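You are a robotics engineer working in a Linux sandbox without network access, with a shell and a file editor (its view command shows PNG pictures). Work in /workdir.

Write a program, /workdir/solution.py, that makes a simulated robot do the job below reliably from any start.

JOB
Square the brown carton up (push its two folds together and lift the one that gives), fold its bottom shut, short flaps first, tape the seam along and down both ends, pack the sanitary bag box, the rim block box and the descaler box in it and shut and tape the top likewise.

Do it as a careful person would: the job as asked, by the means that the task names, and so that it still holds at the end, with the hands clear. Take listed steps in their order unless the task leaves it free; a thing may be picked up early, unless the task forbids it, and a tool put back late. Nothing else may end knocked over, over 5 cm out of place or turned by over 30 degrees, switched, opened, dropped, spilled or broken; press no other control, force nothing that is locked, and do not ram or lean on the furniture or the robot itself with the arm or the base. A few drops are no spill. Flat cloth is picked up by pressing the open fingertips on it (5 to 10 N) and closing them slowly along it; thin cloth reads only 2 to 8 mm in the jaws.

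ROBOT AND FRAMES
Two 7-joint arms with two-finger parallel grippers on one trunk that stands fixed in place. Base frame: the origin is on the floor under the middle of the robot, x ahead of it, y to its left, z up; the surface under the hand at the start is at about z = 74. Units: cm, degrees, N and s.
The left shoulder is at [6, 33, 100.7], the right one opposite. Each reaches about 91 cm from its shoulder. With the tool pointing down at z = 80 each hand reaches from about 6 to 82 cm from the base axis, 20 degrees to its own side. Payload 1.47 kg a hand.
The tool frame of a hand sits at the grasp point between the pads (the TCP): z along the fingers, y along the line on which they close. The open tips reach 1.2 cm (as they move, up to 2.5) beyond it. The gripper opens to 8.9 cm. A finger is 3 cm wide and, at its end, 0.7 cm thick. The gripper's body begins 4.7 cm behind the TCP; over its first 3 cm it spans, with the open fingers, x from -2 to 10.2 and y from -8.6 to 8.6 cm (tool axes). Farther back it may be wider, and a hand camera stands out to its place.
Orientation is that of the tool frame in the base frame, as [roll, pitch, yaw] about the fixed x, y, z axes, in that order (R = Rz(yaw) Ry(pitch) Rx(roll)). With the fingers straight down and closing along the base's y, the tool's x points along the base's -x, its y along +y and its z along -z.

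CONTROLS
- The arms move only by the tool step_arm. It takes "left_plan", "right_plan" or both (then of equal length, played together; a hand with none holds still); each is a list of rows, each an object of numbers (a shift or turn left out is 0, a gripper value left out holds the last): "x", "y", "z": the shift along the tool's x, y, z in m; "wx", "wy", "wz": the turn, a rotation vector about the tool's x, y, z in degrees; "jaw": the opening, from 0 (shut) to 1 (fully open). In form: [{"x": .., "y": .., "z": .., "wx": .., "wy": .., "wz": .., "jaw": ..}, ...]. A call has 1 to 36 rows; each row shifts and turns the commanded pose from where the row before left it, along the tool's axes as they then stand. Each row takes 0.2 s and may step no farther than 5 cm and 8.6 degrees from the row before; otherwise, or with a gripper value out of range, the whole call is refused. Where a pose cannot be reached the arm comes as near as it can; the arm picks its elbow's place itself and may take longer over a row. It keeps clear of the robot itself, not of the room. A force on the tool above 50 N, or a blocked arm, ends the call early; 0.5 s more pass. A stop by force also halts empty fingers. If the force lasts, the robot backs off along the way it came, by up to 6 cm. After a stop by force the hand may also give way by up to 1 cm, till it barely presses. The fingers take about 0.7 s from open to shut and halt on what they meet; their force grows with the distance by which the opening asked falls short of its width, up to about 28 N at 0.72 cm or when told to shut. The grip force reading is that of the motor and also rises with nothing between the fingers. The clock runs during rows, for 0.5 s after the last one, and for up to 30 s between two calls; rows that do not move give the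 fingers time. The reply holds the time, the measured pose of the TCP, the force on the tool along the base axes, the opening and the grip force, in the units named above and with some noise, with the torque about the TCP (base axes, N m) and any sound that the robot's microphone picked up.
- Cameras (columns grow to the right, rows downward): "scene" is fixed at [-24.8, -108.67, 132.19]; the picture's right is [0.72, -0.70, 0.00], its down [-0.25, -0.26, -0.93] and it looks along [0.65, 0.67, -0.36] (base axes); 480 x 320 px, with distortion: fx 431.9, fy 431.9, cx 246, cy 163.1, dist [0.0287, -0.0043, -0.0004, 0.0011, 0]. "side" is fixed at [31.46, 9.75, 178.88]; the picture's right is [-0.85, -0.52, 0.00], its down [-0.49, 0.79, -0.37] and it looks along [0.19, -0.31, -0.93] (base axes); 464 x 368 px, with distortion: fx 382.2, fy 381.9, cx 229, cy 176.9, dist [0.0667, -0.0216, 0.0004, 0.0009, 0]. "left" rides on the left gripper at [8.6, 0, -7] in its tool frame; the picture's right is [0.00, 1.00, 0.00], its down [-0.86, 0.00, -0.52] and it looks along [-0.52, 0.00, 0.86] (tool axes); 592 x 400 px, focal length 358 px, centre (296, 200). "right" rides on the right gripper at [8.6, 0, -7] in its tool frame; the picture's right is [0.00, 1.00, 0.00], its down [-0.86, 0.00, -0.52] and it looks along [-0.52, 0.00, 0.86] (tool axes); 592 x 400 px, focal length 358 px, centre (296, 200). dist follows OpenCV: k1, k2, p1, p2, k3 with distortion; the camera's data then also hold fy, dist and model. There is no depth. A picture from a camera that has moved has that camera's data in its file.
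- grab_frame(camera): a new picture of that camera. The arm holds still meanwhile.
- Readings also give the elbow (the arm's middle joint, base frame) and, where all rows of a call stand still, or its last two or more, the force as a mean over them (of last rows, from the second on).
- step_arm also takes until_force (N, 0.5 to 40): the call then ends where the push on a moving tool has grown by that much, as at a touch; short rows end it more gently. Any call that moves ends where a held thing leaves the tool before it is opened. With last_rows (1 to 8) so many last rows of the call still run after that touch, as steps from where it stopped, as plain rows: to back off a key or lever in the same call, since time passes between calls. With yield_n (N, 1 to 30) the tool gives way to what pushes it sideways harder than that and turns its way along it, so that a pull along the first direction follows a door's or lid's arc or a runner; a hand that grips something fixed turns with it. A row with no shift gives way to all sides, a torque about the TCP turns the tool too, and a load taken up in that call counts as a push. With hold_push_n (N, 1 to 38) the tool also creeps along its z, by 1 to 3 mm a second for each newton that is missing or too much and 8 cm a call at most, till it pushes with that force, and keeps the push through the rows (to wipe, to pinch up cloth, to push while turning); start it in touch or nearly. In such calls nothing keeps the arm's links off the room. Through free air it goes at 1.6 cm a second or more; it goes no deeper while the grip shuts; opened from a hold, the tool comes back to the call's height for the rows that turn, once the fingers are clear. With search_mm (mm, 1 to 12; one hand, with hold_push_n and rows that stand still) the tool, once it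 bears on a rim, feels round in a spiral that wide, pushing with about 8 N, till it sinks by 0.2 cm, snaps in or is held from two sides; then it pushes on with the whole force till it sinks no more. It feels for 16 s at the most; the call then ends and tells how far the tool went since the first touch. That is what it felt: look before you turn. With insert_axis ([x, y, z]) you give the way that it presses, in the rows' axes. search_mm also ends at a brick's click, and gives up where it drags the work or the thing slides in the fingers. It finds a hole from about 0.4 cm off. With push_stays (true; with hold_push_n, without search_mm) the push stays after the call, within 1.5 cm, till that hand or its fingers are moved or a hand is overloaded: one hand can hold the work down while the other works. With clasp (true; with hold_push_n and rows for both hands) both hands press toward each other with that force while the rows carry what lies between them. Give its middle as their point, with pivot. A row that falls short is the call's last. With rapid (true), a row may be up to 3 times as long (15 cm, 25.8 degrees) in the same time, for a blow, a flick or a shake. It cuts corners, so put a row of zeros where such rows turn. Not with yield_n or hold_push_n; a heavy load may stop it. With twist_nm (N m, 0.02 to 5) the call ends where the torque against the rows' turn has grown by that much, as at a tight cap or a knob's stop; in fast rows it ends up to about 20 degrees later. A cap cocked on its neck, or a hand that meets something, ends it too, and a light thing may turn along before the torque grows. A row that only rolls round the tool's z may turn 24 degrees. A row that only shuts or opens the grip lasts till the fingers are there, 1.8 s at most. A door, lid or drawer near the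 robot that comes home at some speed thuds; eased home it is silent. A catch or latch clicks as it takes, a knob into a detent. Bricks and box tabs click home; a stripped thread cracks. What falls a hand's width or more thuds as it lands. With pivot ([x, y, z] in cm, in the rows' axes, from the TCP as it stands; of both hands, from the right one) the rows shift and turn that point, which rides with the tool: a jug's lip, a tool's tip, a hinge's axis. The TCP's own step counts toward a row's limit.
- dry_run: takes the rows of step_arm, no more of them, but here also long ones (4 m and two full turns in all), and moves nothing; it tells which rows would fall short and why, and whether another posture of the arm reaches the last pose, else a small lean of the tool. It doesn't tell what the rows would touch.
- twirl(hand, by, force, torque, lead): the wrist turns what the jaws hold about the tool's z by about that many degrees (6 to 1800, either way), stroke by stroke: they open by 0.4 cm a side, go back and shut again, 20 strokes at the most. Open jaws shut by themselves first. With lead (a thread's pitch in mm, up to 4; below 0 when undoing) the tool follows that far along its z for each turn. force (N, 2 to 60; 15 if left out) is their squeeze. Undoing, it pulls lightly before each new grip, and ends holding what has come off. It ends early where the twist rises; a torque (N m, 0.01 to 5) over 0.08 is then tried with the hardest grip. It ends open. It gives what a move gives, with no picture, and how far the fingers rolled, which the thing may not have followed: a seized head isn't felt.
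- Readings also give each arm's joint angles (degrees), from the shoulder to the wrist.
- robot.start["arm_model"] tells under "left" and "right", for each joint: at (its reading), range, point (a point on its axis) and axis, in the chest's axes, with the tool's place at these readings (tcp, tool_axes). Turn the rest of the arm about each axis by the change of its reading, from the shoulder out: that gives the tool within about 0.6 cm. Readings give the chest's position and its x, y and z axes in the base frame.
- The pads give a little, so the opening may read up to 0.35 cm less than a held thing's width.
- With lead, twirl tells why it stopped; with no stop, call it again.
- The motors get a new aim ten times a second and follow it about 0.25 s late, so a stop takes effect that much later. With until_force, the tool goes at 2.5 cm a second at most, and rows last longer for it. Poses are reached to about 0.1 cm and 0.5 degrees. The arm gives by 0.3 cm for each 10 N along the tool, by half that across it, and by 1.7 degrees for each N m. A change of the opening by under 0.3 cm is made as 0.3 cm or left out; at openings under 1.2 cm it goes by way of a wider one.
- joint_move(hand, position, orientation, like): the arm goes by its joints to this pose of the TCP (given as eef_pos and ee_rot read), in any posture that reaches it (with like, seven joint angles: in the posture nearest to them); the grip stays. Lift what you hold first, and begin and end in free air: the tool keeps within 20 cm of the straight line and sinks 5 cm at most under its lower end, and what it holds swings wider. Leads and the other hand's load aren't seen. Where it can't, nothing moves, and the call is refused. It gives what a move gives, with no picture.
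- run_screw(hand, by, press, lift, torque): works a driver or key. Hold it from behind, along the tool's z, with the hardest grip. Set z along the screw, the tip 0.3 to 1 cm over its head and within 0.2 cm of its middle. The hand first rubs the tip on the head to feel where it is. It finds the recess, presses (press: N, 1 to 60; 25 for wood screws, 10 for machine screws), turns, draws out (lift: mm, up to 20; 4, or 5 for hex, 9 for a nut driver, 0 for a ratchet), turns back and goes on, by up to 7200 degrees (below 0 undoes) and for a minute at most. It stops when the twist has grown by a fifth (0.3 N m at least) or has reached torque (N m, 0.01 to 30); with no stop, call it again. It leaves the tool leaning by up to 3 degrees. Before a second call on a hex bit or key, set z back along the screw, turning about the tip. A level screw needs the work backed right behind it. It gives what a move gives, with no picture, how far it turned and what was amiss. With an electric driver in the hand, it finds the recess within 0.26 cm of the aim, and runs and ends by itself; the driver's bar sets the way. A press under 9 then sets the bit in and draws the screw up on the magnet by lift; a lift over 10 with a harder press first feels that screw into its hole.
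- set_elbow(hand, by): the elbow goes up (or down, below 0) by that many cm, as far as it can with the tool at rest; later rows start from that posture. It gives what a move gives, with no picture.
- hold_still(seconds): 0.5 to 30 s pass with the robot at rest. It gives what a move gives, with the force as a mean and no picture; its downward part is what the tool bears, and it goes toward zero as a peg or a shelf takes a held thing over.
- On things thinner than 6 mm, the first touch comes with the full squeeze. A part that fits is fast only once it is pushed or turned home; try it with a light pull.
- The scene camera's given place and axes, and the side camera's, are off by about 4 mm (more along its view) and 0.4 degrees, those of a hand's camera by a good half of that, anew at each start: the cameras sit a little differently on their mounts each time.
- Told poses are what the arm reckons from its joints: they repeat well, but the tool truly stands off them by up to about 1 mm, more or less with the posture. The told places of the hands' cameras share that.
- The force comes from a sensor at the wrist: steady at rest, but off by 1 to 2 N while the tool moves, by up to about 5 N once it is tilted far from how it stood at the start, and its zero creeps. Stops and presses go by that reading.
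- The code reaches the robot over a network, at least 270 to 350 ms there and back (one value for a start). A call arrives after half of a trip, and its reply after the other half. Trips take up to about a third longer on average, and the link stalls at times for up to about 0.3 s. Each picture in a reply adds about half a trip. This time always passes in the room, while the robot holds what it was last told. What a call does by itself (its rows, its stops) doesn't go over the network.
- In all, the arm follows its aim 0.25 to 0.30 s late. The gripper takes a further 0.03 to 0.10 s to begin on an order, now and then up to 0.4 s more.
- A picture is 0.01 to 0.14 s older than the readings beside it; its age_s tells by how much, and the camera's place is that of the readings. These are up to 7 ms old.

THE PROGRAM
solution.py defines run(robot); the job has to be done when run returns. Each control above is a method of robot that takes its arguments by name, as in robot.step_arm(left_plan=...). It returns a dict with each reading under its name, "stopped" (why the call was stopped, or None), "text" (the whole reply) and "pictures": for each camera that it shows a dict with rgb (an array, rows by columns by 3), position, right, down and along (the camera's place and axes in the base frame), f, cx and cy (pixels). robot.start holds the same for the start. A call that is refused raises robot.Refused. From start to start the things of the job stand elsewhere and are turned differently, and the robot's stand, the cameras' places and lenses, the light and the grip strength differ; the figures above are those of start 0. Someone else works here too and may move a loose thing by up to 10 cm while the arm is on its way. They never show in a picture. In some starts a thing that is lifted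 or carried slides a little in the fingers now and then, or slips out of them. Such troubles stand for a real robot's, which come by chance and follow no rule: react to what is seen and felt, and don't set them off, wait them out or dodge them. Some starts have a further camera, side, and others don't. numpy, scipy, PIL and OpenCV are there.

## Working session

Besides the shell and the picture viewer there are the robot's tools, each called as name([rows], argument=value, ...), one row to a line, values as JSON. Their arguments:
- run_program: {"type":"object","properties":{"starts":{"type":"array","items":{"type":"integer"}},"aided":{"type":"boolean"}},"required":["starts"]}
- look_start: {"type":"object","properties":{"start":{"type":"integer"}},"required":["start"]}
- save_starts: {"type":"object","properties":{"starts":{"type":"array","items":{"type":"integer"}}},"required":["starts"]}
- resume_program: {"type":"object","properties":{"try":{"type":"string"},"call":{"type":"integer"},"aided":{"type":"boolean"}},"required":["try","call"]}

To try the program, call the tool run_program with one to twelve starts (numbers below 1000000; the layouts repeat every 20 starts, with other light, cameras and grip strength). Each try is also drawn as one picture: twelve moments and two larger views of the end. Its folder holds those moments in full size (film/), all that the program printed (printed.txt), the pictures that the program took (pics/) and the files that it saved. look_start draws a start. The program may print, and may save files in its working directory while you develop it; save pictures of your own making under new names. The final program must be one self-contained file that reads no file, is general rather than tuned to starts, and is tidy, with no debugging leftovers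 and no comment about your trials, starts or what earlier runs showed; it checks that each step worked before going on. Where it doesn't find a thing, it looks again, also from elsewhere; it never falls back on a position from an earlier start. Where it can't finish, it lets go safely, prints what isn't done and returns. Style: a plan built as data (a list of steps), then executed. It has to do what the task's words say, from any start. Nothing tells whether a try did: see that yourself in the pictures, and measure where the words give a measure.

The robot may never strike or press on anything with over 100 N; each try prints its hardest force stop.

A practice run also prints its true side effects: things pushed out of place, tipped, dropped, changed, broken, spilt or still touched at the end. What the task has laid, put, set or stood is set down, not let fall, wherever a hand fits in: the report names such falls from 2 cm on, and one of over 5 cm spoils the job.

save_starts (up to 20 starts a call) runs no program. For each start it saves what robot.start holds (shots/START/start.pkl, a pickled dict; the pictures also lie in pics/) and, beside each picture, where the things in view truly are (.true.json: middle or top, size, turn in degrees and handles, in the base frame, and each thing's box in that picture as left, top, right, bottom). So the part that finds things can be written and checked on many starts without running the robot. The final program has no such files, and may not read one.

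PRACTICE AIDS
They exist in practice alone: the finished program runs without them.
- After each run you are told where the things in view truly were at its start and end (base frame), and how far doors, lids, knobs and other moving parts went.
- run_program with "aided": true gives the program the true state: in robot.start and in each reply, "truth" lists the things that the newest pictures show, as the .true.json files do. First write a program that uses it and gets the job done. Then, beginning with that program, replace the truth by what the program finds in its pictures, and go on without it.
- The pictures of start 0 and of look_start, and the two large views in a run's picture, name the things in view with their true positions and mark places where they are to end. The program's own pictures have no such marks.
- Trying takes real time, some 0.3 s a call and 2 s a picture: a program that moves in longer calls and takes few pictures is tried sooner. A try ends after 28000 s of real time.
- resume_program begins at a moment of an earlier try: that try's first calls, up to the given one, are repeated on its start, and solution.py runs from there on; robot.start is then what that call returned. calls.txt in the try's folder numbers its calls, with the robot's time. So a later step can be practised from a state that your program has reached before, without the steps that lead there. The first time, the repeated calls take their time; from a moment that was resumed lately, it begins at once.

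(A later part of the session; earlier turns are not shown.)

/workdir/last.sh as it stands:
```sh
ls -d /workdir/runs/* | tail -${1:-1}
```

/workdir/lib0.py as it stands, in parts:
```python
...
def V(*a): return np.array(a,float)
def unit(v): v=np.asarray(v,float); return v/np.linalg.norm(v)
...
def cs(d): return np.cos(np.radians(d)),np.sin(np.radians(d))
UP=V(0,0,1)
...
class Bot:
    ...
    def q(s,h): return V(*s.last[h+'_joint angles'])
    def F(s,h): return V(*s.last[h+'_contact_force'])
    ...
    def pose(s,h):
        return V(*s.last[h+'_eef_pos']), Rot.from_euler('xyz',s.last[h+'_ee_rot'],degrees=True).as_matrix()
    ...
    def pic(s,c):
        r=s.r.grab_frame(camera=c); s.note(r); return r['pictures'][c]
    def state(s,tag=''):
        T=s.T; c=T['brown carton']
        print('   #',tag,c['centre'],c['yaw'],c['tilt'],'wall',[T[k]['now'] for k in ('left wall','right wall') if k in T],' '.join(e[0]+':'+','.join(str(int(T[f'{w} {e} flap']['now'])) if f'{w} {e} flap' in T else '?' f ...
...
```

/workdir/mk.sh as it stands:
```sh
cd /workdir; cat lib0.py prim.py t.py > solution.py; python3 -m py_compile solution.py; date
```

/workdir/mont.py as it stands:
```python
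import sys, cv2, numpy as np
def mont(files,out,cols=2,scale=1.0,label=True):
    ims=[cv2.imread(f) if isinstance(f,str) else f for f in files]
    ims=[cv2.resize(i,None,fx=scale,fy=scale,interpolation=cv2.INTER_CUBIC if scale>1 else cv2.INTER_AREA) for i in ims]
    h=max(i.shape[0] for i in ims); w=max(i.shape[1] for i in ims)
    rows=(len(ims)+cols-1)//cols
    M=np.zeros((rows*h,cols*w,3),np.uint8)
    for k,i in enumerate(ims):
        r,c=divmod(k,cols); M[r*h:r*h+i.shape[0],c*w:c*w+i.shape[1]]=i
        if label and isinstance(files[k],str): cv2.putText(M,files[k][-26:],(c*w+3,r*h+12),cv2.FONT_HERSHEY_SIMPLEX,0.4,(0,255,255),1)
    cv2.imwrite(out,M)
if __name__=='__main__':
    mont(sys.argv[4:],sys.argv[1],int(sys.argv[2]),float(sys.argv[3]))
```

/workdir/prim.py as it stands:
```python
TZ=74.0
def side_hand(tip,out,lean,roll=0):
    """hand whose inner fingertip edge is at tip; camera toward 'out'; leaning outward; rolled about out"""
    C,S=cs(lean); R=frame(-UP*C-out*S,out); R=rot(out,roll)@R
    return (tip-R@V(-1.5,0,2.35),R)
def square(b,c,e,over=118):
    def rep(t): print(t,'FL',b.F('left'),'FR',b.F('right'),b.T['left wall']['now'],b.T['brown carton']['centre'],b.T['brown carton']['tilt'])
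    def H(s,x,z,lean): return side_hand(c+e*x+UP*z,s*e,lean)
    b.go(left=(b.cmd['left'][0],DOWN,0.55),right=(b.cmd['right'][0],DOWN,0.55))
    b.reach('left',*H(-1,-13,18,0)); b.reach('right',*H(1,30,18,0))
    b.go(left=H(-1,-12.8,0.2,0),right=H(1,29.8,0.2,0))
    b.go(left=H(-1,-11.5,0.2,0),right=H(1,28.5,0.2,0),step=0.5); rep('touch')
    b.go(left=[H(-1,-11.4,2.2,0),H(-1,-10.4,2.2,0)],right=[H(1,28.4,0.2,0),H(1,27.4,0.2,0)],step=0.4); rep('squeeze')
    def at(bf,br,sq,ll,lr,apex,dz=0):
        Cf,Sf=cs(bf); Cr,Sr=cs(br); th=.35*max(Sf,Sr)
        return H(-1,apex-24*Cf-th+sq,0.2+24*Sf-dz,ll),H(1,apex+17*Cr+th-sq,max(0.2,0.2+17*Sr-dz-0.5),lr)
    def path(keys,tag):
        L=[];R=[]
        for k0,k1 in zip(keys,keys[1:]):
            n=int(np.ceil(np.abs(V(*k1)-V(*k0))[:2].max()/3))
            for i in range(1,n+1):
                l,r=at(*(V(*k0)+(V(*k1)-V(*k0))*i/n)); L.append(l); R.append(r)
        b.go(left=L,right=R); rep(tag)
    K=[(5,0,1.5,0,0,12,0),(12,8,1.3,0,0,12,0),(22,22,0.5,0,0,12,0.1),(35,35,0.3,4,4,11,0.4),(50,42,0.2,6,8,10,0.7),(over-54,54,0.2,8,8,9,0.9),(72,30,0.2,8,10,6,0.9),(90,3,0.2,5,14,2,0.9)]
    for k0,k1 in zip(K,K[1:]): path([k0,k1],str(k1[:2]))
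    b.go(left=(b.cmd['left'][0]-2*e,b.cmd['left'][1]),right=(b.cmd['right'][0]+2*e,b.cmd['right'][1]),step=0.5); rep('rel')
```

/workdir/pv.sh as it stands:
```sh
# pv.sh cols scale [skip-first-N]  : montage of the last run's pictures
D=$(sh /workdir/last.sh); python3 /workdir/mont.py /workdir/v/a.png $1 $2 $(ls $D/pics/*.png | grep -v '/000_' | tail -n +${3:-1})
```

run_program(starts=[1], aided=true)

```text
start 1: the program ran to its end; ended at 37 s after 16 calls; force stops 0; side effects: stock carton is still touched; picture: runs/013_start1/film.png
truly, at the start (base frame, cm): brown carton middle [47.6, -11.6, 74.2], turned -108.0 degrees; sanitary bag box middle [58.8, 11.9, 75.4], turned 88.0 degrees; brown carton inside top [43.4, -10.2, 82.8], turned -108.0 degrees; rim block box middle [33.9, 16.1, 76.0], turned 83.0 degrees; descaler box middle [44.2, 9.6, 76.3], turned 77.0 degrees; brown carton left bottom flap middle [40.2, -5.4, 74.9], turned to 0.0 degrees (shut 90.0, open 0.0); brown carton back wall middle [42.4, -27.7, 75.2], turned to 178.0 degrees (shut 90.0, open 0.0); brown carton left wall middle [48.7, -8.2, 74.9], turned to 2.0 degrees (shut 90.0, open 0.0); brown carton back bottom flap middle [33.4, -24.8, 75.2], turned to 0.0 degrees (shut 90.0, open 0.0); brown carton back top flap middle [51.3, -30.6, 75.2], turned to 0.0 degrees (shut 90.0, open 0.0); brown carton front bottom flap middle [38.7, -8.7, 74.2], turned to 0.0 degrees (shut 90.0, open 0.0); brown carton left top flap middle [57.3, -11.0, 74.9], turned to 0.0 degrees (shut 90.0, open 0.0); brown carton front top flap middle [56.6, -14.5, 74.2], turned to 0.0 degrees (shut 90.0, open 0.0); red tape gun middle [50.7, -53.5, 76.9], turned -4.0 degrees
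truly, at the end (base frame, cm): brown carton middle [47.7, -12.0, 86.3], turned -108.0 degrees; sanitary bag box middle [58.8, 11.9, 75.4], turned 88.0 degrees; rim block box middle [33.9, 16.1, 76.0], turned 83.0 degrees; descaler box middle [44.2, 9.6, 76.3], turned 77.0 degrees; brown carton left wall middle [45.1, -19.7, 98.5], turned to 87.4 degrees (shut 90.0, open 0.0); brown carton back wall middle [42.3, -28.4, 86.4], turned to 92.6 degrees (shut 90.0, open 0.0); brown carton right wall middle [44.8, -20.7, 74.2], turned to 87.4 degrees (shut 90.0, open 0.0); brown carton left bottom flap middle [36.6, -16.9, 98.5], turned to 0.1 degrees (shut 90.0, open 0.0); brown carton left top flap middle [53.7, -22.5, 98.5], turned to 0.1 degrees (shut 90.0, open 0.0); brown carton back top flap middle [51.2, -31.4, 86.4], turned to 0.0 degrees (shut 90.0, open 0.0); brown carton back bottom flap middle [33.3, -25.5, 86.4], turned to 0.0 degrees (shut 90.0, open 0.0); brown carton right top flap middle [53.3, -23.5, 74.2], turned to 0.1 degrees (shut 90.0, open 0.0); brown carton right bottom flap middle [36.3, -17.9, 74.2], turned to 0.0 degrees (shut 90.0, open 0.0); brown carton front bottom flap middle [38.8, -9.0, 86.3], turned to 0.0 degrees (shut 90.0, open 0.0); brown carton front top flap middle [56.6, -14.9, 86.3], turned to 0.0 degrees (shut 90.0, open 0.0); red tape gun middle [50.7, -53.5, 76.9], turned -4.0 degrees
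truly, parts that move: brown carton left bottom flap turns from 90 (shut) to 0 (open) degrees: 0 at the start, 0 to 0.1 on the way, 0.1 at the end; brown carton back wall turns from 90 (shut) to 0 (open) degrees: 178 at the start, 60.4 to 178 on the way, 92.6 at the end; brown carton left wall turns from 90 (shut) to 0 (open) degrees: 2 at the start, 2 to 119.6 on the way, 87.4 at the end; brown carton back bottom flap turns from 90 (shut) to 0 (open) degrees: 0 at the start, 0 to 0 on the way, 0 at the end; brown carton back top flap turns from 90 (shut) to 0 (open) degrees: 0 at the start, 0 to 0 on the way, 0 at the end; brown carton front bottom flap turns from 90 (shut) to 0 (open) degrees: 0 at the start, 0 to 0 on the way, 0 at the end; brown carton left top flap turns from 90 (shut) to 0 (open) degrees: 0 at the start, 0 to 0.1 on the way, 0.1 at the end; brown carton front top flap turns from 90 (shut) to 0 (open) degrees: 0 at the start, 0 to 0 on the way, 0 at the end
touch FL [2.4 8.5 0.7] FR [-3.1 -9.1  1.5] 2.0 [47.7, -11.4, 74.2] 0
squeeze FL [ 6.7 24.   0.4] FR [ -7.4 -24.5  -0.8] 5.6 [48.0, -11.0, 75.1] 4
(12, 8) FL [ 5.1 20.2  2.4] FR [ -5.9 -18.5   0.3] 19.8 [47.9, -11.3, 76.6] 12
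(22, 22) FL [1.9 8.5 1.4] FR [-2.4 -7.5  0.6] 44.0 [47.5, -12.1, 78.6] 22
(35, 35) FL [1.9 4.9 1.6] FR [-1.3 -7.4  2.6] 69.4 [47.4, -12.5, 80.9] 35
(50, 42) FL [1.  2.8 0.7] FR [-0.9 -4.4  1.9] 92.1 [46.9, -13.8, 83.1] 49
(64, 54) FL [0.5 2.2 1. ] FR [-0.8 -2.5  1.1] 119.6 [46.3, -15.6, 84.5] 61
(72, 30) FL [1.  1.8 2.2] FR [-0.3 -2.5  0.6] 105.0 [46.7, -14.4, 85.2] 67
(90, 3) FL [ 0.1  3.1 10.5] FR [ -5.6 -10.8  14.1] 103.8 [47.4, -12.9, 86.3] 92
rel FL [ 1.3  0.7 10.7] FR [ 0.2  5.5 13.1] 87.4 [47.7, -12.0, 86.3] 87
```

```bash
cd /workdir; sh pv.sh 3 1
```

```text
(no output)
```

View /workdir/v/a.png

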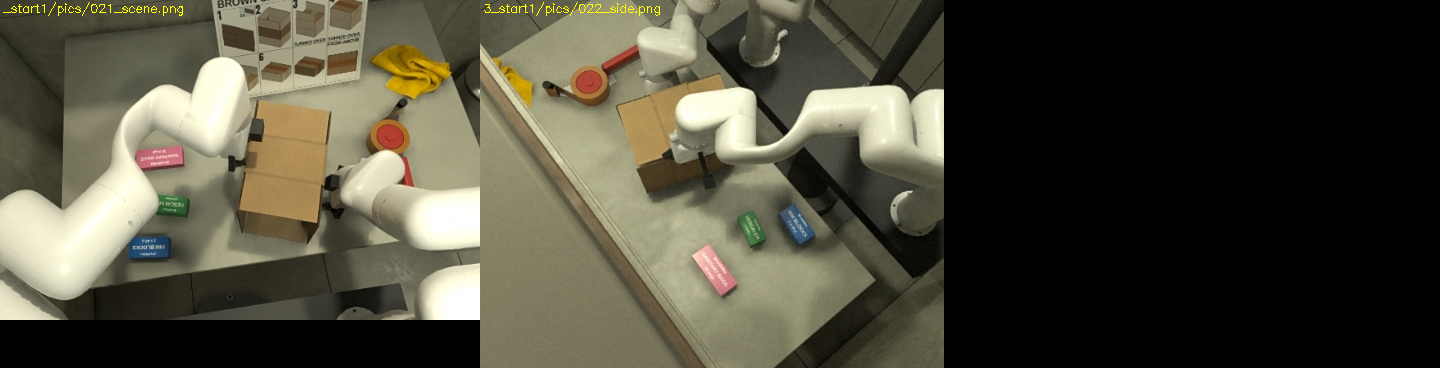

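```bash
cd /workdir; python3 - <<'E'
s=open('prim.py').read()
s=s.replace("H(1,apex+17*Cr+th-sq,max(0.2,0.2+17*Sr-dz-0.5),lr)","H(1,apex+17*Cr+th-sq,max(0.25+3*cs(lr)[1],0.2+17*Sr-dz-0.5),lr)")
s=s.replace("K=[(5,0,1.5,0,0,12,0),(12,8,1.3,0,0,12,0),(22,22,0.5,0,0,12,0.1),(35,35,0.3,4,4,11,0.4),(50,42,0.2,6,8,10,0.7),(over-54,54,0.2,8,8,9,0.9),(72,30,0.2,8,10,6,0.9),(90,3,0.2,5,14,2,0.9)]",
"K=[(5,0,1.5,0,0,12,0),(12,8,1.3,0,0,12,0),(22,22,0.5,0,0,12,0.1),(35,35,0.3,4,4,11,0.3),(50,42,0.2,6,8,10,0.4),(over-54,54,0.2,8,8,9,0.5),(72,30,0.1,8,10,6,0.4),(86,8,-0.1,5,14,2,0.1)]")
s=s.replace("b.go(left=(b.cmd['left'][0]-2*e,b.cmd['left'][1]),right=(b.cmd['right'][0]+2*e,b.cmd['right'][1]),step=0.5); rep('rel')",
"b.go(left=(b.cmd['left'][0]-2*e+0.5*UP,b.cmd['left'][1]),right=(b.cmd['right'][0]+2*e,b.cmd['right'][1]),step=0.5); rep('rel')\n    b.go(left=(b.cmd['left'][0]-4*e,b.cmd['left'][1]),right=(b.cmd['right'][0]+3*e+10*UP,b.cmd['right'][1]))")
s+='''
def truth(b,tag='',pics=('scene',)):
    for c in pics: b.pic(c)
    T=b.T; f=V(*T['brown carton']['centre']); k=V(*T['back wall']['centre']); a=-V(*T['back wall']['axis'])
    n=unit(k-f); X=unit(np.cross(a,n)); X=-X if X@(V(*T['back wall']['pivot'])-k)<0 else X
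    b.state(tag+' C=%s X=%s a=%s'%((f+k)/2,X,a))
    return (f+k)/2,X,a
def flip(b,C,e,C2,e2,h1,dh0=0,r0=62,half=8.85,lean=14,sq=0.6):
    """clasp at centre C across e; turn near side up; set down with centre at C2 (height h1)"""
    def hands(P,e,roll,gap):
        return side_hand(P-e*(half+gap),-e,lean,-roll),side_hand(P+e*(half+gap),e,lean,roll)
    def go(ws,**kw):
        w=[hands(*x) for x in ws]; b.go(left=[x[0] for x in w],right=[x[1] for x in w],**kw)
    def rep(t): print(t,'FL',b.F('left'),'FR',b.F('right'),b.q('left').round(),b.q('right').round(),[round(np.linalg.norm(b.pose(h)[0]-b.cmd[h][0]),2) for h in b.cmd],b.last['stopped'])
    go([(C,e,r0,3.5)]); rep('pre')
    go([(C,e,r0,0.5)]); go([(C,e,r0,-sq)],step=0.4); rep('clasp')
    top=V(*C[:2],TZ+19.8); top2=V(*C2[:2],TZ+19.8)
    ws=[(top,e,r0,-sq)]+[(top+(top2-top)*t,unit(e+(e2-e)*t),r0-90*t,-sq) for t in np.linspace(0,1,16)[1:]]
    go(ws+[(V(*C2[:2],TZ+h1+1),e2,r0-90,-sq)],step=2); rep('turned')
    go([(V(*C2[:2],TZ+h1-0.1),e2,r0-90,-sq)],step=0.4); rep('down')
    go([(V(*C2[:2],TZ+h1-0.1),e2,r0-90,0.6)],step=0.4); go([(V(*C2[:2],TZ+h1),e2,r0-90,3.5)]); rep('rel')
'''
open('prim.py','w').write(s)
E
cat > t.py <<'E'
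def run(robot):
    b=Bot(robot); b.quiet=True
    c=V(*b.T['brown carton']['centre']); c[2]=74; e=V(*cs(b.T['brown carton']['yaw']),0)
    square(b,c,e)
    C,X,a=truth(b)
    e=unit(np.cross(a,UP))
    flip(b,C,e,V(43,-17,0),V(0,-1,0),13.65)
    truth(b); b.pic('side')
E
sh mk.sh
```

```text
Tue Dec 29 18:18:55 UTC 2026
```

run_program(starts=[1], aided=true)

```text
start 1: the program ran to its end; ended at 55 s after 25 calls; force stops 0; side effects: none; picture: runs/014_start1/film.png
truly, at the start (base frame, cm): brown carton middle [47.6, -11.6, 74.2], turned -108.0 degrees; sanitary bag box middle [58.8, 11.9, 75.4], turned 88.0 degrees; brown carton inside top [43.4, -10.2, 82.8], turned -108.0 degrees; rim block box middle [33.9, 16.1, 76.0], turned 83.0 degrees; descaler box middle [44.2, 9.6, 76.3], turned 77.0 degrees; brown carton left bottom flap middle [40.2, -5.4, 74.9], turned to 0.0 degrees (shut 90.0, open 0.0); brown carton back wall middle [42.4, -27.7, 75.2], turned to 178.0 degrees (shut 90.0, open 0.0); brown carton left wall middle [48.7, -8.2, 74.9], turned to 2.0 degrees (shut 90.0, open 0.0); brown carton back bottom flap middle [33.4, -24.8, 75.2], turned to 0.0 degrees (shut 90.0, open 0.0); brown carton back top flap middle [51.3, -30.6, 75.2], turned to 0.0 degrees (shut 90.0, open 0.0); brown carton front bottom flap middle [38.7, -8.7, 74.2], turned to 0.0 degrees (shut 90.0, open 0.0); brown carton left top flap middle [57.3, -11.0, 74.9], turned to 0.0 degrees (shut 90.0, open 0.0); brown carton front top flap middle [56.6, -14.5, 74.2], turned to 0.0 degrees (shut 90.0, open 0.0); red tape gun middle [50.7, -53.5, 76.9], turned -4.0 degrees
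truly, at the end (base frame, cm): brown carton middle [49.7, -4.8, 77.0], turned -109.0 degrees; sanitary bag box middle [58.8, 11.9, 75.4], turned 88.0 degrees; brown carton inside top [44.9, -5.3, 85.5], turned -109.0 degrees; rim block box middle [33.9, 16.1, 76.0], turned 83.0 degrees; descaler box middle [44.4, 9.5, 76.3], turned 76.0 degrees; brown carton left bottom flap middle [42.3, 1.1, 80.1], turned to 0.9 degrees (shut 90.0, open 0.0); brown carton left wall middle [50.8, -1.9, 80.2], turned to 13.5 degrees (shut 90.0, open 0.0); brown carton front bottom flap middle [40.9, -1.7, 77.0], turned to -0.2 degrees (shut 90.0, open 0.0); brown carton back wall middle [44.1, -21.0, 77.4], turned to 166.5 degrees (shut 90.0, open 0.0); brown carton back top flap middle [52.9, -24.1, 77.4], turned to -0.9 degrees (shut 90.0, open 0.0); brown carton right wall middle [43.0, -23.9, 74.2], turned to 13.5 degrees (shut 90.0, open 0.0); brown carton right top flap middle [51.5, -26.9, 74.2], turned to 1.2 degrees (shut 90.0, open 0.0); brown carton left top flap middle [59.3, -4.9, 80.2], turned to -0.1 degrees (shut 90.0, open 0.0); brown carton front top flap middle [58.6, -8.0, 77.0], turned to 0.5 degrees (shut 90.0, open 0.0); brown carton back bottom flap middle [35.2, -17.8, 77.3], turned to 1.4 degrees (shut 90.0, open 0.0); brown carton right bottom flap middle [34.5, -20.9, 74.2], turned to -0.5 degrees (shut 90.0, open 0.0)
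truly, parts that move: brown carton left bottom flap turns from 90 (shut) to 0 (open) degrees: 0 at the start, 0 to 2.3 on the way, 0.9 at the end; brown carton back wall turns from 90 (shut) to 0 (open) degrees: 178 at the start, 60.5 to 178 on the way, 166.5 at the end; brown carton left wall turns from 90 (shut) to 0 (open) degrees: 2 at the start, 2 to 119.5 on the way, 13.5 at the end; brown carton back bottom flap turns from 90 (shut) to 0 (open) degrees: 0 at the start, 0 to 2.8 on the way, 1.4 at the end; brown carton back top flap turns from 90 (shut) to 0 (open) degrees: 0 at the start, -0.9 to 0 on the way, -0.9 at the end; brown carton front bottom flap turns from 90 (shut) to 0 (open) degrees: 0 at the start, -2.1 to 0.9 on the way, -0.2 at the end; brown carton left top flap turns from 90 (shut) to 0 (open) degrees: 0 at the start, -0.1 to 0.1 on the way, -0.1 at the end; brown carton front top flap turns from 90 (shut) to 0 (open) degrees: 0 at the start, 0 to 0.5 on the way, 0.5 at the end
touch FL [1.8 9.9 1.4] FR [-2.7 -9.9  1. ] 2.0 [47.8, -11.4, 74.2] 0
squeeze FL [ 6.9 25.1  0.4] FR [ -6.6 -25.2  -0.6] 5.5 [48.0, -11.1, 75.0] 4
(12, 8) FL [ 4.8 20.8  2.4] FR [ -6.1 -19.2   0.3] 19.5 [47.8, -11.3, 76.6] 12
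(22, 22) FL [1.7 9.  1.7] FR [-2.1 -7.6  0.9] 44.0 [47.6, -12.2, 78.6] 22
(35, 35) FL [1.1 4.9 1.6] FR [-2.5 -6.9  2.6] 69.8 [47.4, -12.6, 81.0] 35
(50, 42) FL [0.8 2.9 0.5] FR [-0.4 -4.   1.2] 92.3 [47.0, -13.7, 83.2] 49
(64, 54) FL [0.6 1.8 0.6] FR [-0.3 -2.1  0.2] 119.5 [46.4, -15.3, 84.7] 63
(72, 30) FL [-0.1  1.8  2.5] FR [-0.7 -2.1  0.1] 101.9 [46.9, -13.7, 85.5] 71
(86, 8) FL [0.6 1.8 2.8] FR [-0.2 -2.9 -0.5] 95.3 [47.4, -12.1, 86.3] 86
rel FL [ 0.1  0.1 -0.2] FR [0.3 0.1 0. ] 40.8 [50.0, -4.0, 81.6] 38
   #  C=[48.15 -9.75 80.35] X=[-0.11 -0.32 -0.94] a=[ 0.95 -0.33 -0.  ] [50.8, -2.1, 77.4] -109.0 16 wall [34.5] b:0,0,0,0 t:0,?,0,0
pre FL [-5.6 -4.8 42.1] FR [-0.2 -1.6  3.9] [ 10.  34.  23. 147.   2. -58.  83.] [ 12.  43.  25. 166.  37. -93.  99.] [np.float64(2.23), np.float64(0.31)] None
clasp FL [ 2.3  9.3 37. ] FR [0.5 0.5 0.6] [ 15.  35.  24. 144.   8. -58.  80.] [ 25.  40.  21. 160.  46. -85. 101.] [np.float64(2.1), np.float64(0.09)] None
turned FL [0.  0.3 0. ] FR [ 0.3  0.2 -0.1] [ 72.  40. -51.  88.  53.  92. 105.] [ 145.  -56. -116.   84.  156.  -88.  -56.] [np.float64(0.11), np.float64(0.1)] None
down FL [-0.1  0.3 -0.2] FR [0.2 0.3 0. ] [ 72.  40. -50.  88.  53.  91. 104.] [ 145.  -57. -116.   84.  155.  -87.  -56.] [np.float64(0.06), np.float64(0.11)] None
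rel FL [-0.1  0.4 -0.1] FR [ 0.3  0.2 -0.3] [ 74.  37. -54.  95.  51.  90. 100.] [ 141.  -57. -117.   84.  154.  -89.  -61.] [np.float64(0.18), np.float64(0.12)] None
   #  C=[ 46.9 -12.9  77.2] X=[-0.01 -0.02 -1.  ] a=[ 0.94 -0.33 -0.  ] [49.7, -4.8, 77.0] -109.0 13 wall [13.5] b:0,0,0,1 t:0,?,0,0
```

```bash
cd /workdir; sh pv.sh 3 1
```

```text
(no output)
```

View /workdir/v/a.png

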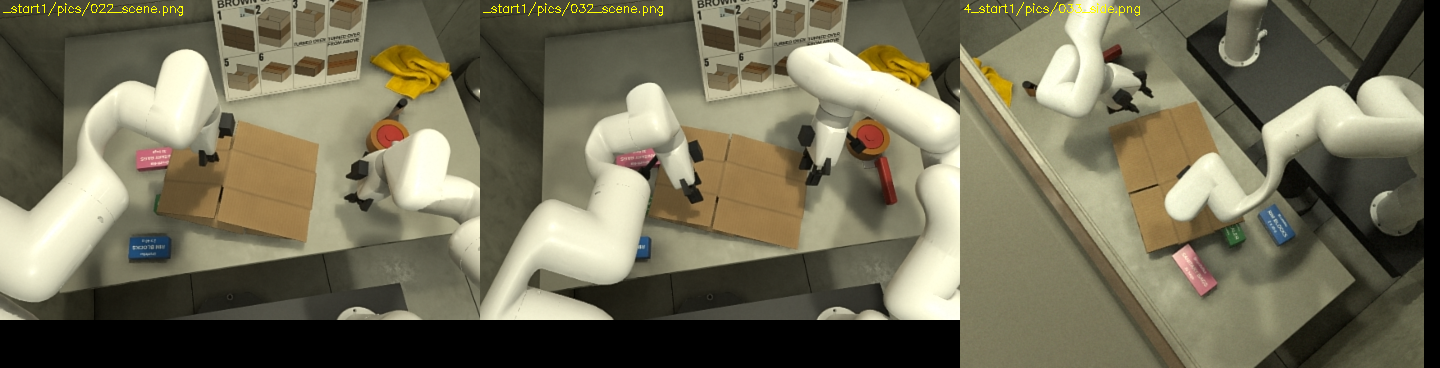

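```bash
cd /workdir && cat lib0.py && cat prim.py && cat t.py && cat mk.sh pv.sh last.sh && ls runs
```

```text
import numpy as np, cv2, time, json, pickle
from scipy.spatial.transform import Rotation as Rot
np.set_printoptions(precision=2, suppress=True, linewidth=160)
def V(*a): return np.array(a,float)
def unit(v): v=np.asarray(v,float); return v/np.linalg.norm(v)
def frame(z,x):
    z=unit(z); x=np.asarray(x,float); x=unit(x-z*(x@z)); return np.column_stack([x,np.cross(z,x),z])
def rot(axis,deg): return Rot.from_rotvec(unit(axis)*np.radians(deg)).as_matrix()
def cs(d): return np.cos(np.radians(d)),np.sin(np.radians(d))
UP=V(0,0,1)
MODEL={'left': {'at': [38.24, -15.62, -1.5, 117.59, -0.4, 78.04, -143.08], 'range': [[-175.0, 175.0], [-116.0, 118.0], [-175.0, 175.0], [-3.0, 181.0], [-175.0, 175.0], [-95.0, 178.0], [-175.0, 175.0]], 'point': [[6.0, 33.0, 0.0], [6.0, 33.0, 0.0], [-0.2, 37.88, 28.22], [3.86, 34.86, 29.63], [31.98, 13.83, 30.11], [31.98, 13.83, 30.11], [38.05, 9.27, 20.4]], 'axis': [[0.0, 0.0, -1.0], [0.619, 0.7854, 0.0], [0.2115, -0.1667, -0.9631], [0.599, 0.8007, -0.0071], [-0.7825, 0.5871, 0.2075], [0.6001, 0.7999, -0.0002], [0.0004, 0.0, 1.0]], 'slides': [False, False, False, False, False, False, False], 'tcp': [38.05, 9.27, 5.42], 'tool_axes': [[-1.0, -0.0008, 0.0004], [-0.0008, 1.0, 0.0], [-0.0004, 0.0, -1.0]]}, 'right': {'at': [81.67, -28.91, -46.37, 114.3, -20.56, 86.78, -139.69], 'range': [[-175.0, 175.0], [-116.0, 118.0], [-175.0, 175.0], [-3.0, 181.0], [-175.0, 175.0], [-95.0, 178.0], [-175.0, 175.0]], 'point': [[6.0, -33.0, 0.0], [6.0, -33.0, 0.0], [3.95, -47.02, 25.65], [8.17, -44.43, 27.4], [36.31, -24.11, 32.72], [36.31, -24.11, 32.72], [42.11, -19.2, 23.02]], 'axis': [[0.0, 0.0, 1.0], [-0.9895, 0.1448, 0.0], [-0.07, -0.4784, 0.8754], [-0.591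, 0.7268, 0.3499], [0.7612, 0.6461, -0.0562], [-0.6471, 0.7624, -0.0008], [0.0005, -0.0006, -1.0]], 'slides': [False, False, False, False, False, False, False], 'tcp': [42.11, -19.21, 8.04], 'tool_axes': [[-1.0, -0.0003, -0.0005], [-0.0003, 1.0, -0.0006], [0.0005, -0.0006, -1.0]]}}
DOWN=frame((0,0,-1),(-1,0,0))
class Arm:
    def __init__(s,m,chest=V(0,0,100.7)):
        s.q0=V(*m['at']); s.lo,s.hi=np.array(m['range'],float).T; s.pt=np.array(m['point'])+chest; s.ax=np.array([unit(a) for a in m['axis']])
        s.tcp=V(*m['tcp'])+chest; s.R0=np.array(m['tool_axes']).T
    def fk(s,q):
        R=np.eye(3); t=np.zeros(3); P=[];A=[]
        for i in range(7):
            P.append(R@s.pt[i]+t); A.append(R@s.ax[i])
            Ri=cv2.Rodrigues(s.ax[i]*np.radians(q[i]-s.q0[i]))[0]; t=t+R@(s.pt[i]-Ri@s.pt[i]); R=R@Ri
        return R@s.tcp+t,R@s.R0,np.array(P),np.array(A)
    def ik(s,p,R,q,it=60,pref=None):
        q=np.array(q,float)
        for k in range(it):
            c,C,P,A=s.fk(q); e=np.r_[p-c,20*cv2.Rodrigues(R@C.T)[0].ravel()]
            if np.linalg.norm(e)<0.02 and (pref is None or k>25): break
            J=np.vstack([np.cross(A,c-P).T,20*A.T]); Ji=J.T@np.linalg.inv(J@J.T+0.5*np.eye(6)); dq=np.degrees(Ji@e)
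            if pref is not None and k<25: dq+=0.3*(np.eye(7)-Ji@J)@(pref-q)
            q=np.clip(q+dq*min(1,15/np.abs(dq).max()),s.lo,s.hi)
        return q,np.linalg.norm(e)
class Bot:
    def __init__(s,robot):
        s.r=robot; s.last=robot.start; s.T={}; s.note(robot.start); s.quiet=False
        if 'left_eef_pos' not in s.last: s.last=robot.hold_still(seconds=0.5)
        s.cmd={h:s.pose(h) for h in ('left','right')}
        s.arm={h:Arm(m) for h,m in MODEL.items()}
    def sync(s,h): s.cmd[h]=s.pose(h)
    def q(s,h): return V(*s.last[h+'_joint angles'])
    def F(s,h): return V(*s.last[h+'_contact_force'])
    def reach(s,h,p,R,j7=None):
        best=None; A=s.arm[h]
        for seed in ([s.q(h)]+[V(40,10,0,110,0,60,k) for k in (-120,0,120)]):
            q,e=A.ik(p,R,seed,pref=V(*seed[:2],0,*seed[3:]))
            c=e*100+np.abs(q-s.q(h))[:6].sum()*0.3+np.maximum(0,20-np.minimum(q-A.lo,A.hi-q)).sum()*5+(abs(q[6]-j7) if j7 is not None else 0)
            if best is None or c<best[0]: best=(c,q)
        s.jm(h,p,R,best[1])
    def note(s,r):
        for t in r.get('truth') or []: s.T[t['name'].replace('brown carton ','')]=t
    def pose(s,h):
        return V(*s.last[h+'_eef_pos']), Rot.from_euler('xyz',s.last[h+'_ee_rot'],degrees=True).as_matrix()
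    def plan(s,ways,step,turn):
        cur={h:s.cmd[h] for h in ways}; out={h:[] for h in ways}
        n=max(len(w) for w in ways.values())
        for i in range(n):
            tg={h:(w[min(i,len(w)-1)]) for h,w in ways.items()}
            rv={h:Rot.from_matrix(cur[h][1].T@tg[h][1]).as_rotvec() for h in ways}
            k=max(1,*[int(np.ceil(max(np.linalg.norm(tg[h][0]-cur[h][0])/step,np.degrees(np.linalg.norm(rv[h]))/turn)-1e-6)) for h in ways])
            for h in ways:
                p,R=cur[h]; d=(tg[h][0]-p)/k; dR=Rot.from_rotvec(rv[h]/k).as_matrix(); wv=np.degrees(rv[h]/k)
                for _ in range(k):
                    t=R.T@d/100
                    row=dict(x=t[0],y=t[1],z=t[2],wx=wv[0],wy=wv[1],wz=wv[2])
                    if len(tg[h])>2 and tg[h][2] is not None: row['jaw']=tg[h][2]
                    out[h].append({a:float(b) for a,b in row.items()}); R=R@dR
                cur[h]=tg[h][:2]
        return out
    def go(s,left=None,right=None,step=4.0,turn=8.0,tag='',**kw):
        ways={h:([w] if isinstance(w,tuple) else w) for h,w in (('left',left),('right',right)) if w is not None}
        out=s.plan(ways,step,turn); n=len(next(iter(out.values())))
        for i in range(0,n,36):
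            s.last=s.r.step_arm(**{h+'_plan':o[i:i+36] for h,o in out.items()},**kw); s.note(s.last)
            if s.last['stopped']: break
        for h in ways:
            p,R=s.pose(h); q,Q=ways[h][-1][:2]
            s.cmd[h]=(p,R) if s.last['stopped'] or 'hold_push_n' in kw or 'yield_n' in kw or np.linalg.norm(p-q)>0.3+0.08*np.linalg.norm(s.F(h)) else (q,Q)
            s.say(h,tag+' err=%.2f/%.1f'%(np.linalg.norm(p-q),np.degrees(Rot.from_matrix(R.T@Q).magnitude())))
        return s.last
    def move(s,h,*way,**kw): return s.go(**{h:list(way)},**kw)
    def jaw(s,**j):
        s.last=s.r.step_arm(**{h+'_plan':[{'jaw':float(v)}] for h,v in j.items()}); s.note(s.last)
        for h in j: s.say(h,'jaw')
    def jm(s,h,p,R,like=None):
        kw={} if like is None else {'like':[float(x) for x in like]}
        s.last=s.r.joint_move(hand=h,position=[float(x) for x in p],orientation=[float(x) for x in Rot.from_matrix(R).as_euler('xyz',degrees=True)],**kw); s.note(s.last); s.sync(h); s.say(h,'jm')
    def wait(s,t=0.5):
        s.last=s.r.hold_still(seconds=t); s.note(s.last)
    def say(s,h,tag=''):
        if s.quiet: return
        L=s.last
        print(f"t={L['clock']} {h[0].upper()} {tag} p={L[h+'_eef_pos']} F={L[h+'_contact_force']} w={L[h+'_gripper_width']} q={[int(x) for x in L[h+'_joint angles']]}"+(f" STOP={L['stopped'][:70]}" if L['stopped'] else ''))
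    def pic(s,c):
        r=s.r.grab_frame(camera=c); s.note(r); return r['pictures'][c]
    def state(s,tag=''):
        T=s.T; c=T['brown carton']
        print('   #',tag,c['centre'],c['yaw'],c['tilt'],'wall',[T[k]['now'] for k in ('left wall','right wall') if k in T],' '.join(e[0]+':'+','.join(str(int(T[f'{w} {e} flap']['now'])) if f'{w} {e} flap' in T else '?' for w in ('left','right','front','back')) for e in ('bottom','top')))
    def look(s,h,target,d,dist,x=None):
        d=unit(d); down=np.asarray(x if x is not None else (1,0,0),float); down=unit(down-d*(down@d)); right=np.cross(down,d)
        C=np.column_stack([right,down,d]); Ct=np.column_stack([V(0,1,0),V(-.8562,0,-.5166),V(-.5166,0,.8562)])
        R=C@Ct.T; p=np.asarray(target,float)-d*dist-R@V(8.6,0,-7)
        s.move(h,(p,R)); return s.pic(h)
TZ=74.0
def side_hand(tip,out,lean,roll=0):
    """hand whose inner fingertip edge is at tip; camera toward 'out'; leaning outward; rolled about out"""
    C,S=cs(lean); R=frame(-UP*C-out*S,out); R=rot(out,roll)@R
    return (tip-R@V(-1.5,0,2.35),R)
def square(b,c,e,over=118):
    def rep(t): print(t,'FL',b.F('left'),'FR',b.F('right'),b.T['left wall']['now'],b.T['brown carton']['centre'],b.T['brown carton']['tilt'])
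    def H(s,x,z,lean): return side_hand(c+e*x+UP*z,s*e,lean)
    b.go(left=(b.cmd['left'][0],DOWN,0.55),right=(b.cmd['right'][0],DOWN,0.55))
    b.reach('left',*H(-1,-13,18,0)); b.reach('right',*H(1,30,18,0))
    b.go(left=H(-1,-12.8,0.2,0),right=H(1,29.8,0.2,0))
    b.go(left=H(-1,-11.5,0.2,0),right=H(1,28.5,0.2,0),step=0.5); rep('touch')
    b.go(left=[H(-1,-11.4,2.2,0),H(-1,-10.4,2.2,0)],right=[H(1,28.4,0.2,0),H(1,27.4,0.2,0)],step=0.4); rep('squeeze')
    def at(bf,br,sq,ll,lr,apex,dz=0):
        Cf,Sf=cs(bf); Cr,Sr=cs(br); th=.35*max(Sf,Sr)
        return H(-1,apex-24*Cf-th+sq,0.2+24*Sf-dz,ll),H(1,apex+17*Cr+th-sq,max(0.25+3*cs(lr)[1],0.2+17*Sr-dz-0.5),lr)
    def path(keys,tag):
        L=[];R=[]
        for k0,k1 in zip(keys,keys[1:]):
            n=int(np.ceil(np.abs(V(*k1)-V(*k0))[:2].max()/3))
            for i in range(1,n+1):
                l,r=at(*(V(*k0)+(V(*k1)-V(*k0))*i/n)); L.append(l); R.append(r)
        b.go(left=L,right=R); rep(tag)
    K=[(5,0,1.5,0,0,12,0),(12,8,1.3,0,0,12,0),(22,22,0.5,0,0,12,0.1),(35,35,0.3,4,4,11,0.3),(50,42,0.2,6,8,10,0.4),(over-54,54,0.2,8,8,9,0.5),(72,30,0.1,8,10,6,0.4),(86,8,-0.1,5,14,2,0.1)]
    for k0,k1 in zip(K,K[1:]): path([k0,k1],str(k1[:2]))
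    b.go(left=(b.cmd['left'][0]-2*e+0.5*UP,b.cmd['left'][1]),right=(b.cmd['right'][0]+2*e,b.cmd['right'][1]),step=0.5); rep('rel')
    b.go(left=(b.cmd['left'][0]-4*e,b.cmd['left'][1]),right=(b.cmd['right'][0]+3*e+10*UP,b.cmd['right'][1]))

def truth(b,tag='',pics=('scene',)):
    for c in pics: b.pic(c)
    T=b.T; f=V(*T['brown carton']['centre']); k=V(*T['back wall']['centre']); a=-V(*T['back wall']['axis'])
    n=unit(k-f); X=unit(np.cross(a,n)); X=-X if X@(V(*T['back wall']['pivot'])-k)<0 else X
    b.state(tag+' C=%s X=%s a=%s'%((f+k)/2,X,a))
    return (f+k)/2,X,a
def flip(b,C,e,C2,e2,h1,dh0=0,r0=62,half=8.85,lean=14,sq=0.6):
    """clasp at centre C across e; turn near side up; set down with centre at C2 (height h1)"""
    def hands(P,e,roll,gap):
        return side_hand(P-e*(half+gap),-e,lean,-roll),side_hand(P+e*(half+gap),e,lean,roll)
    def go(ws,**kw):
        w=[hands(*x) for x in ws]; b.go(left=[x[0] for x in w],right=[x[1] for x in w],**kw)
    def rep(t): print(t,'FL',b.F('left'),'FR',b.F('right'),b.q('left').round(),b.q('right').round(),[round(np.linalg.norm(b.pose(h)[0]-b.cmd[h][0]),2) for h in b.cmd],b.last['stopped'])
    go([(C,e,r0,3.5)]); rep('pre')
    go([(C,e,r0,0.5)]); go([(C,e,r0,-sq)],step=0.4); rep('clasp')
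    top=V(*C[:2],TZ+19.8); top2=V(*C2[:2],TZ+19.8)
    ws=[(top,e,r0,-sq)]+[(top+(top2-top)*t,unit(e+(e2-e)*t),r0-90*t,-sq) for t in np.linspace(0,1,16)[1:]]
    go(ws+[(V(*C2[:2],TZ+h1+1),e2,r0-90,-sq)],step=2); rep('turned')
    go([(V(*C2[:2],TZ+h1-0.1),e2,r0-90,-sq)],step=0.4); rep('down')
    go([(V(*C2[:2],TZ+h1-0.1),e2,r0-90,0.6)],step=0.4); go([(V(*C2[:2],TZ+h1),e2,r0-90,3.5)]); rep('rel')
def run(robot):
    b=Bot(robot); b.quiet=True
    c=V(*b.T['brown carton']['centre']); c[2]=74; e=V(*cs(b.T['brown carton']['yaw']),0)
    square(b,c,e)
    C,X,a=truth(b)
    e=unit(np.cross(a,UP))
    flip(b,C,e,V(43,-17,0),V(0,-1,0),13.65)
    truth(b); b.pic('side')
cd /workdir; cat lib0.py prim.py t.py > solution.py; python3 -m py_compile solution.py; date
# pv.sh cols scale [skip-first-N]  : montage of the last run's pictures
D=$(sh /workdir/last.sh); python3 /workdir/mont.py /workdir/v/a.png $1 $2 $(ls $D/pics/*.png | grep -v '/000_' | tail -n +${3:-1})
ls -d /workdir/runs/* | tail -${1:-1}
002_start0
003_start0
004_start0
005_start0
006_start1
007_start1
008_start1
009_start1
010_start1
011_start1
012_start1
013_start1
014_start1
```

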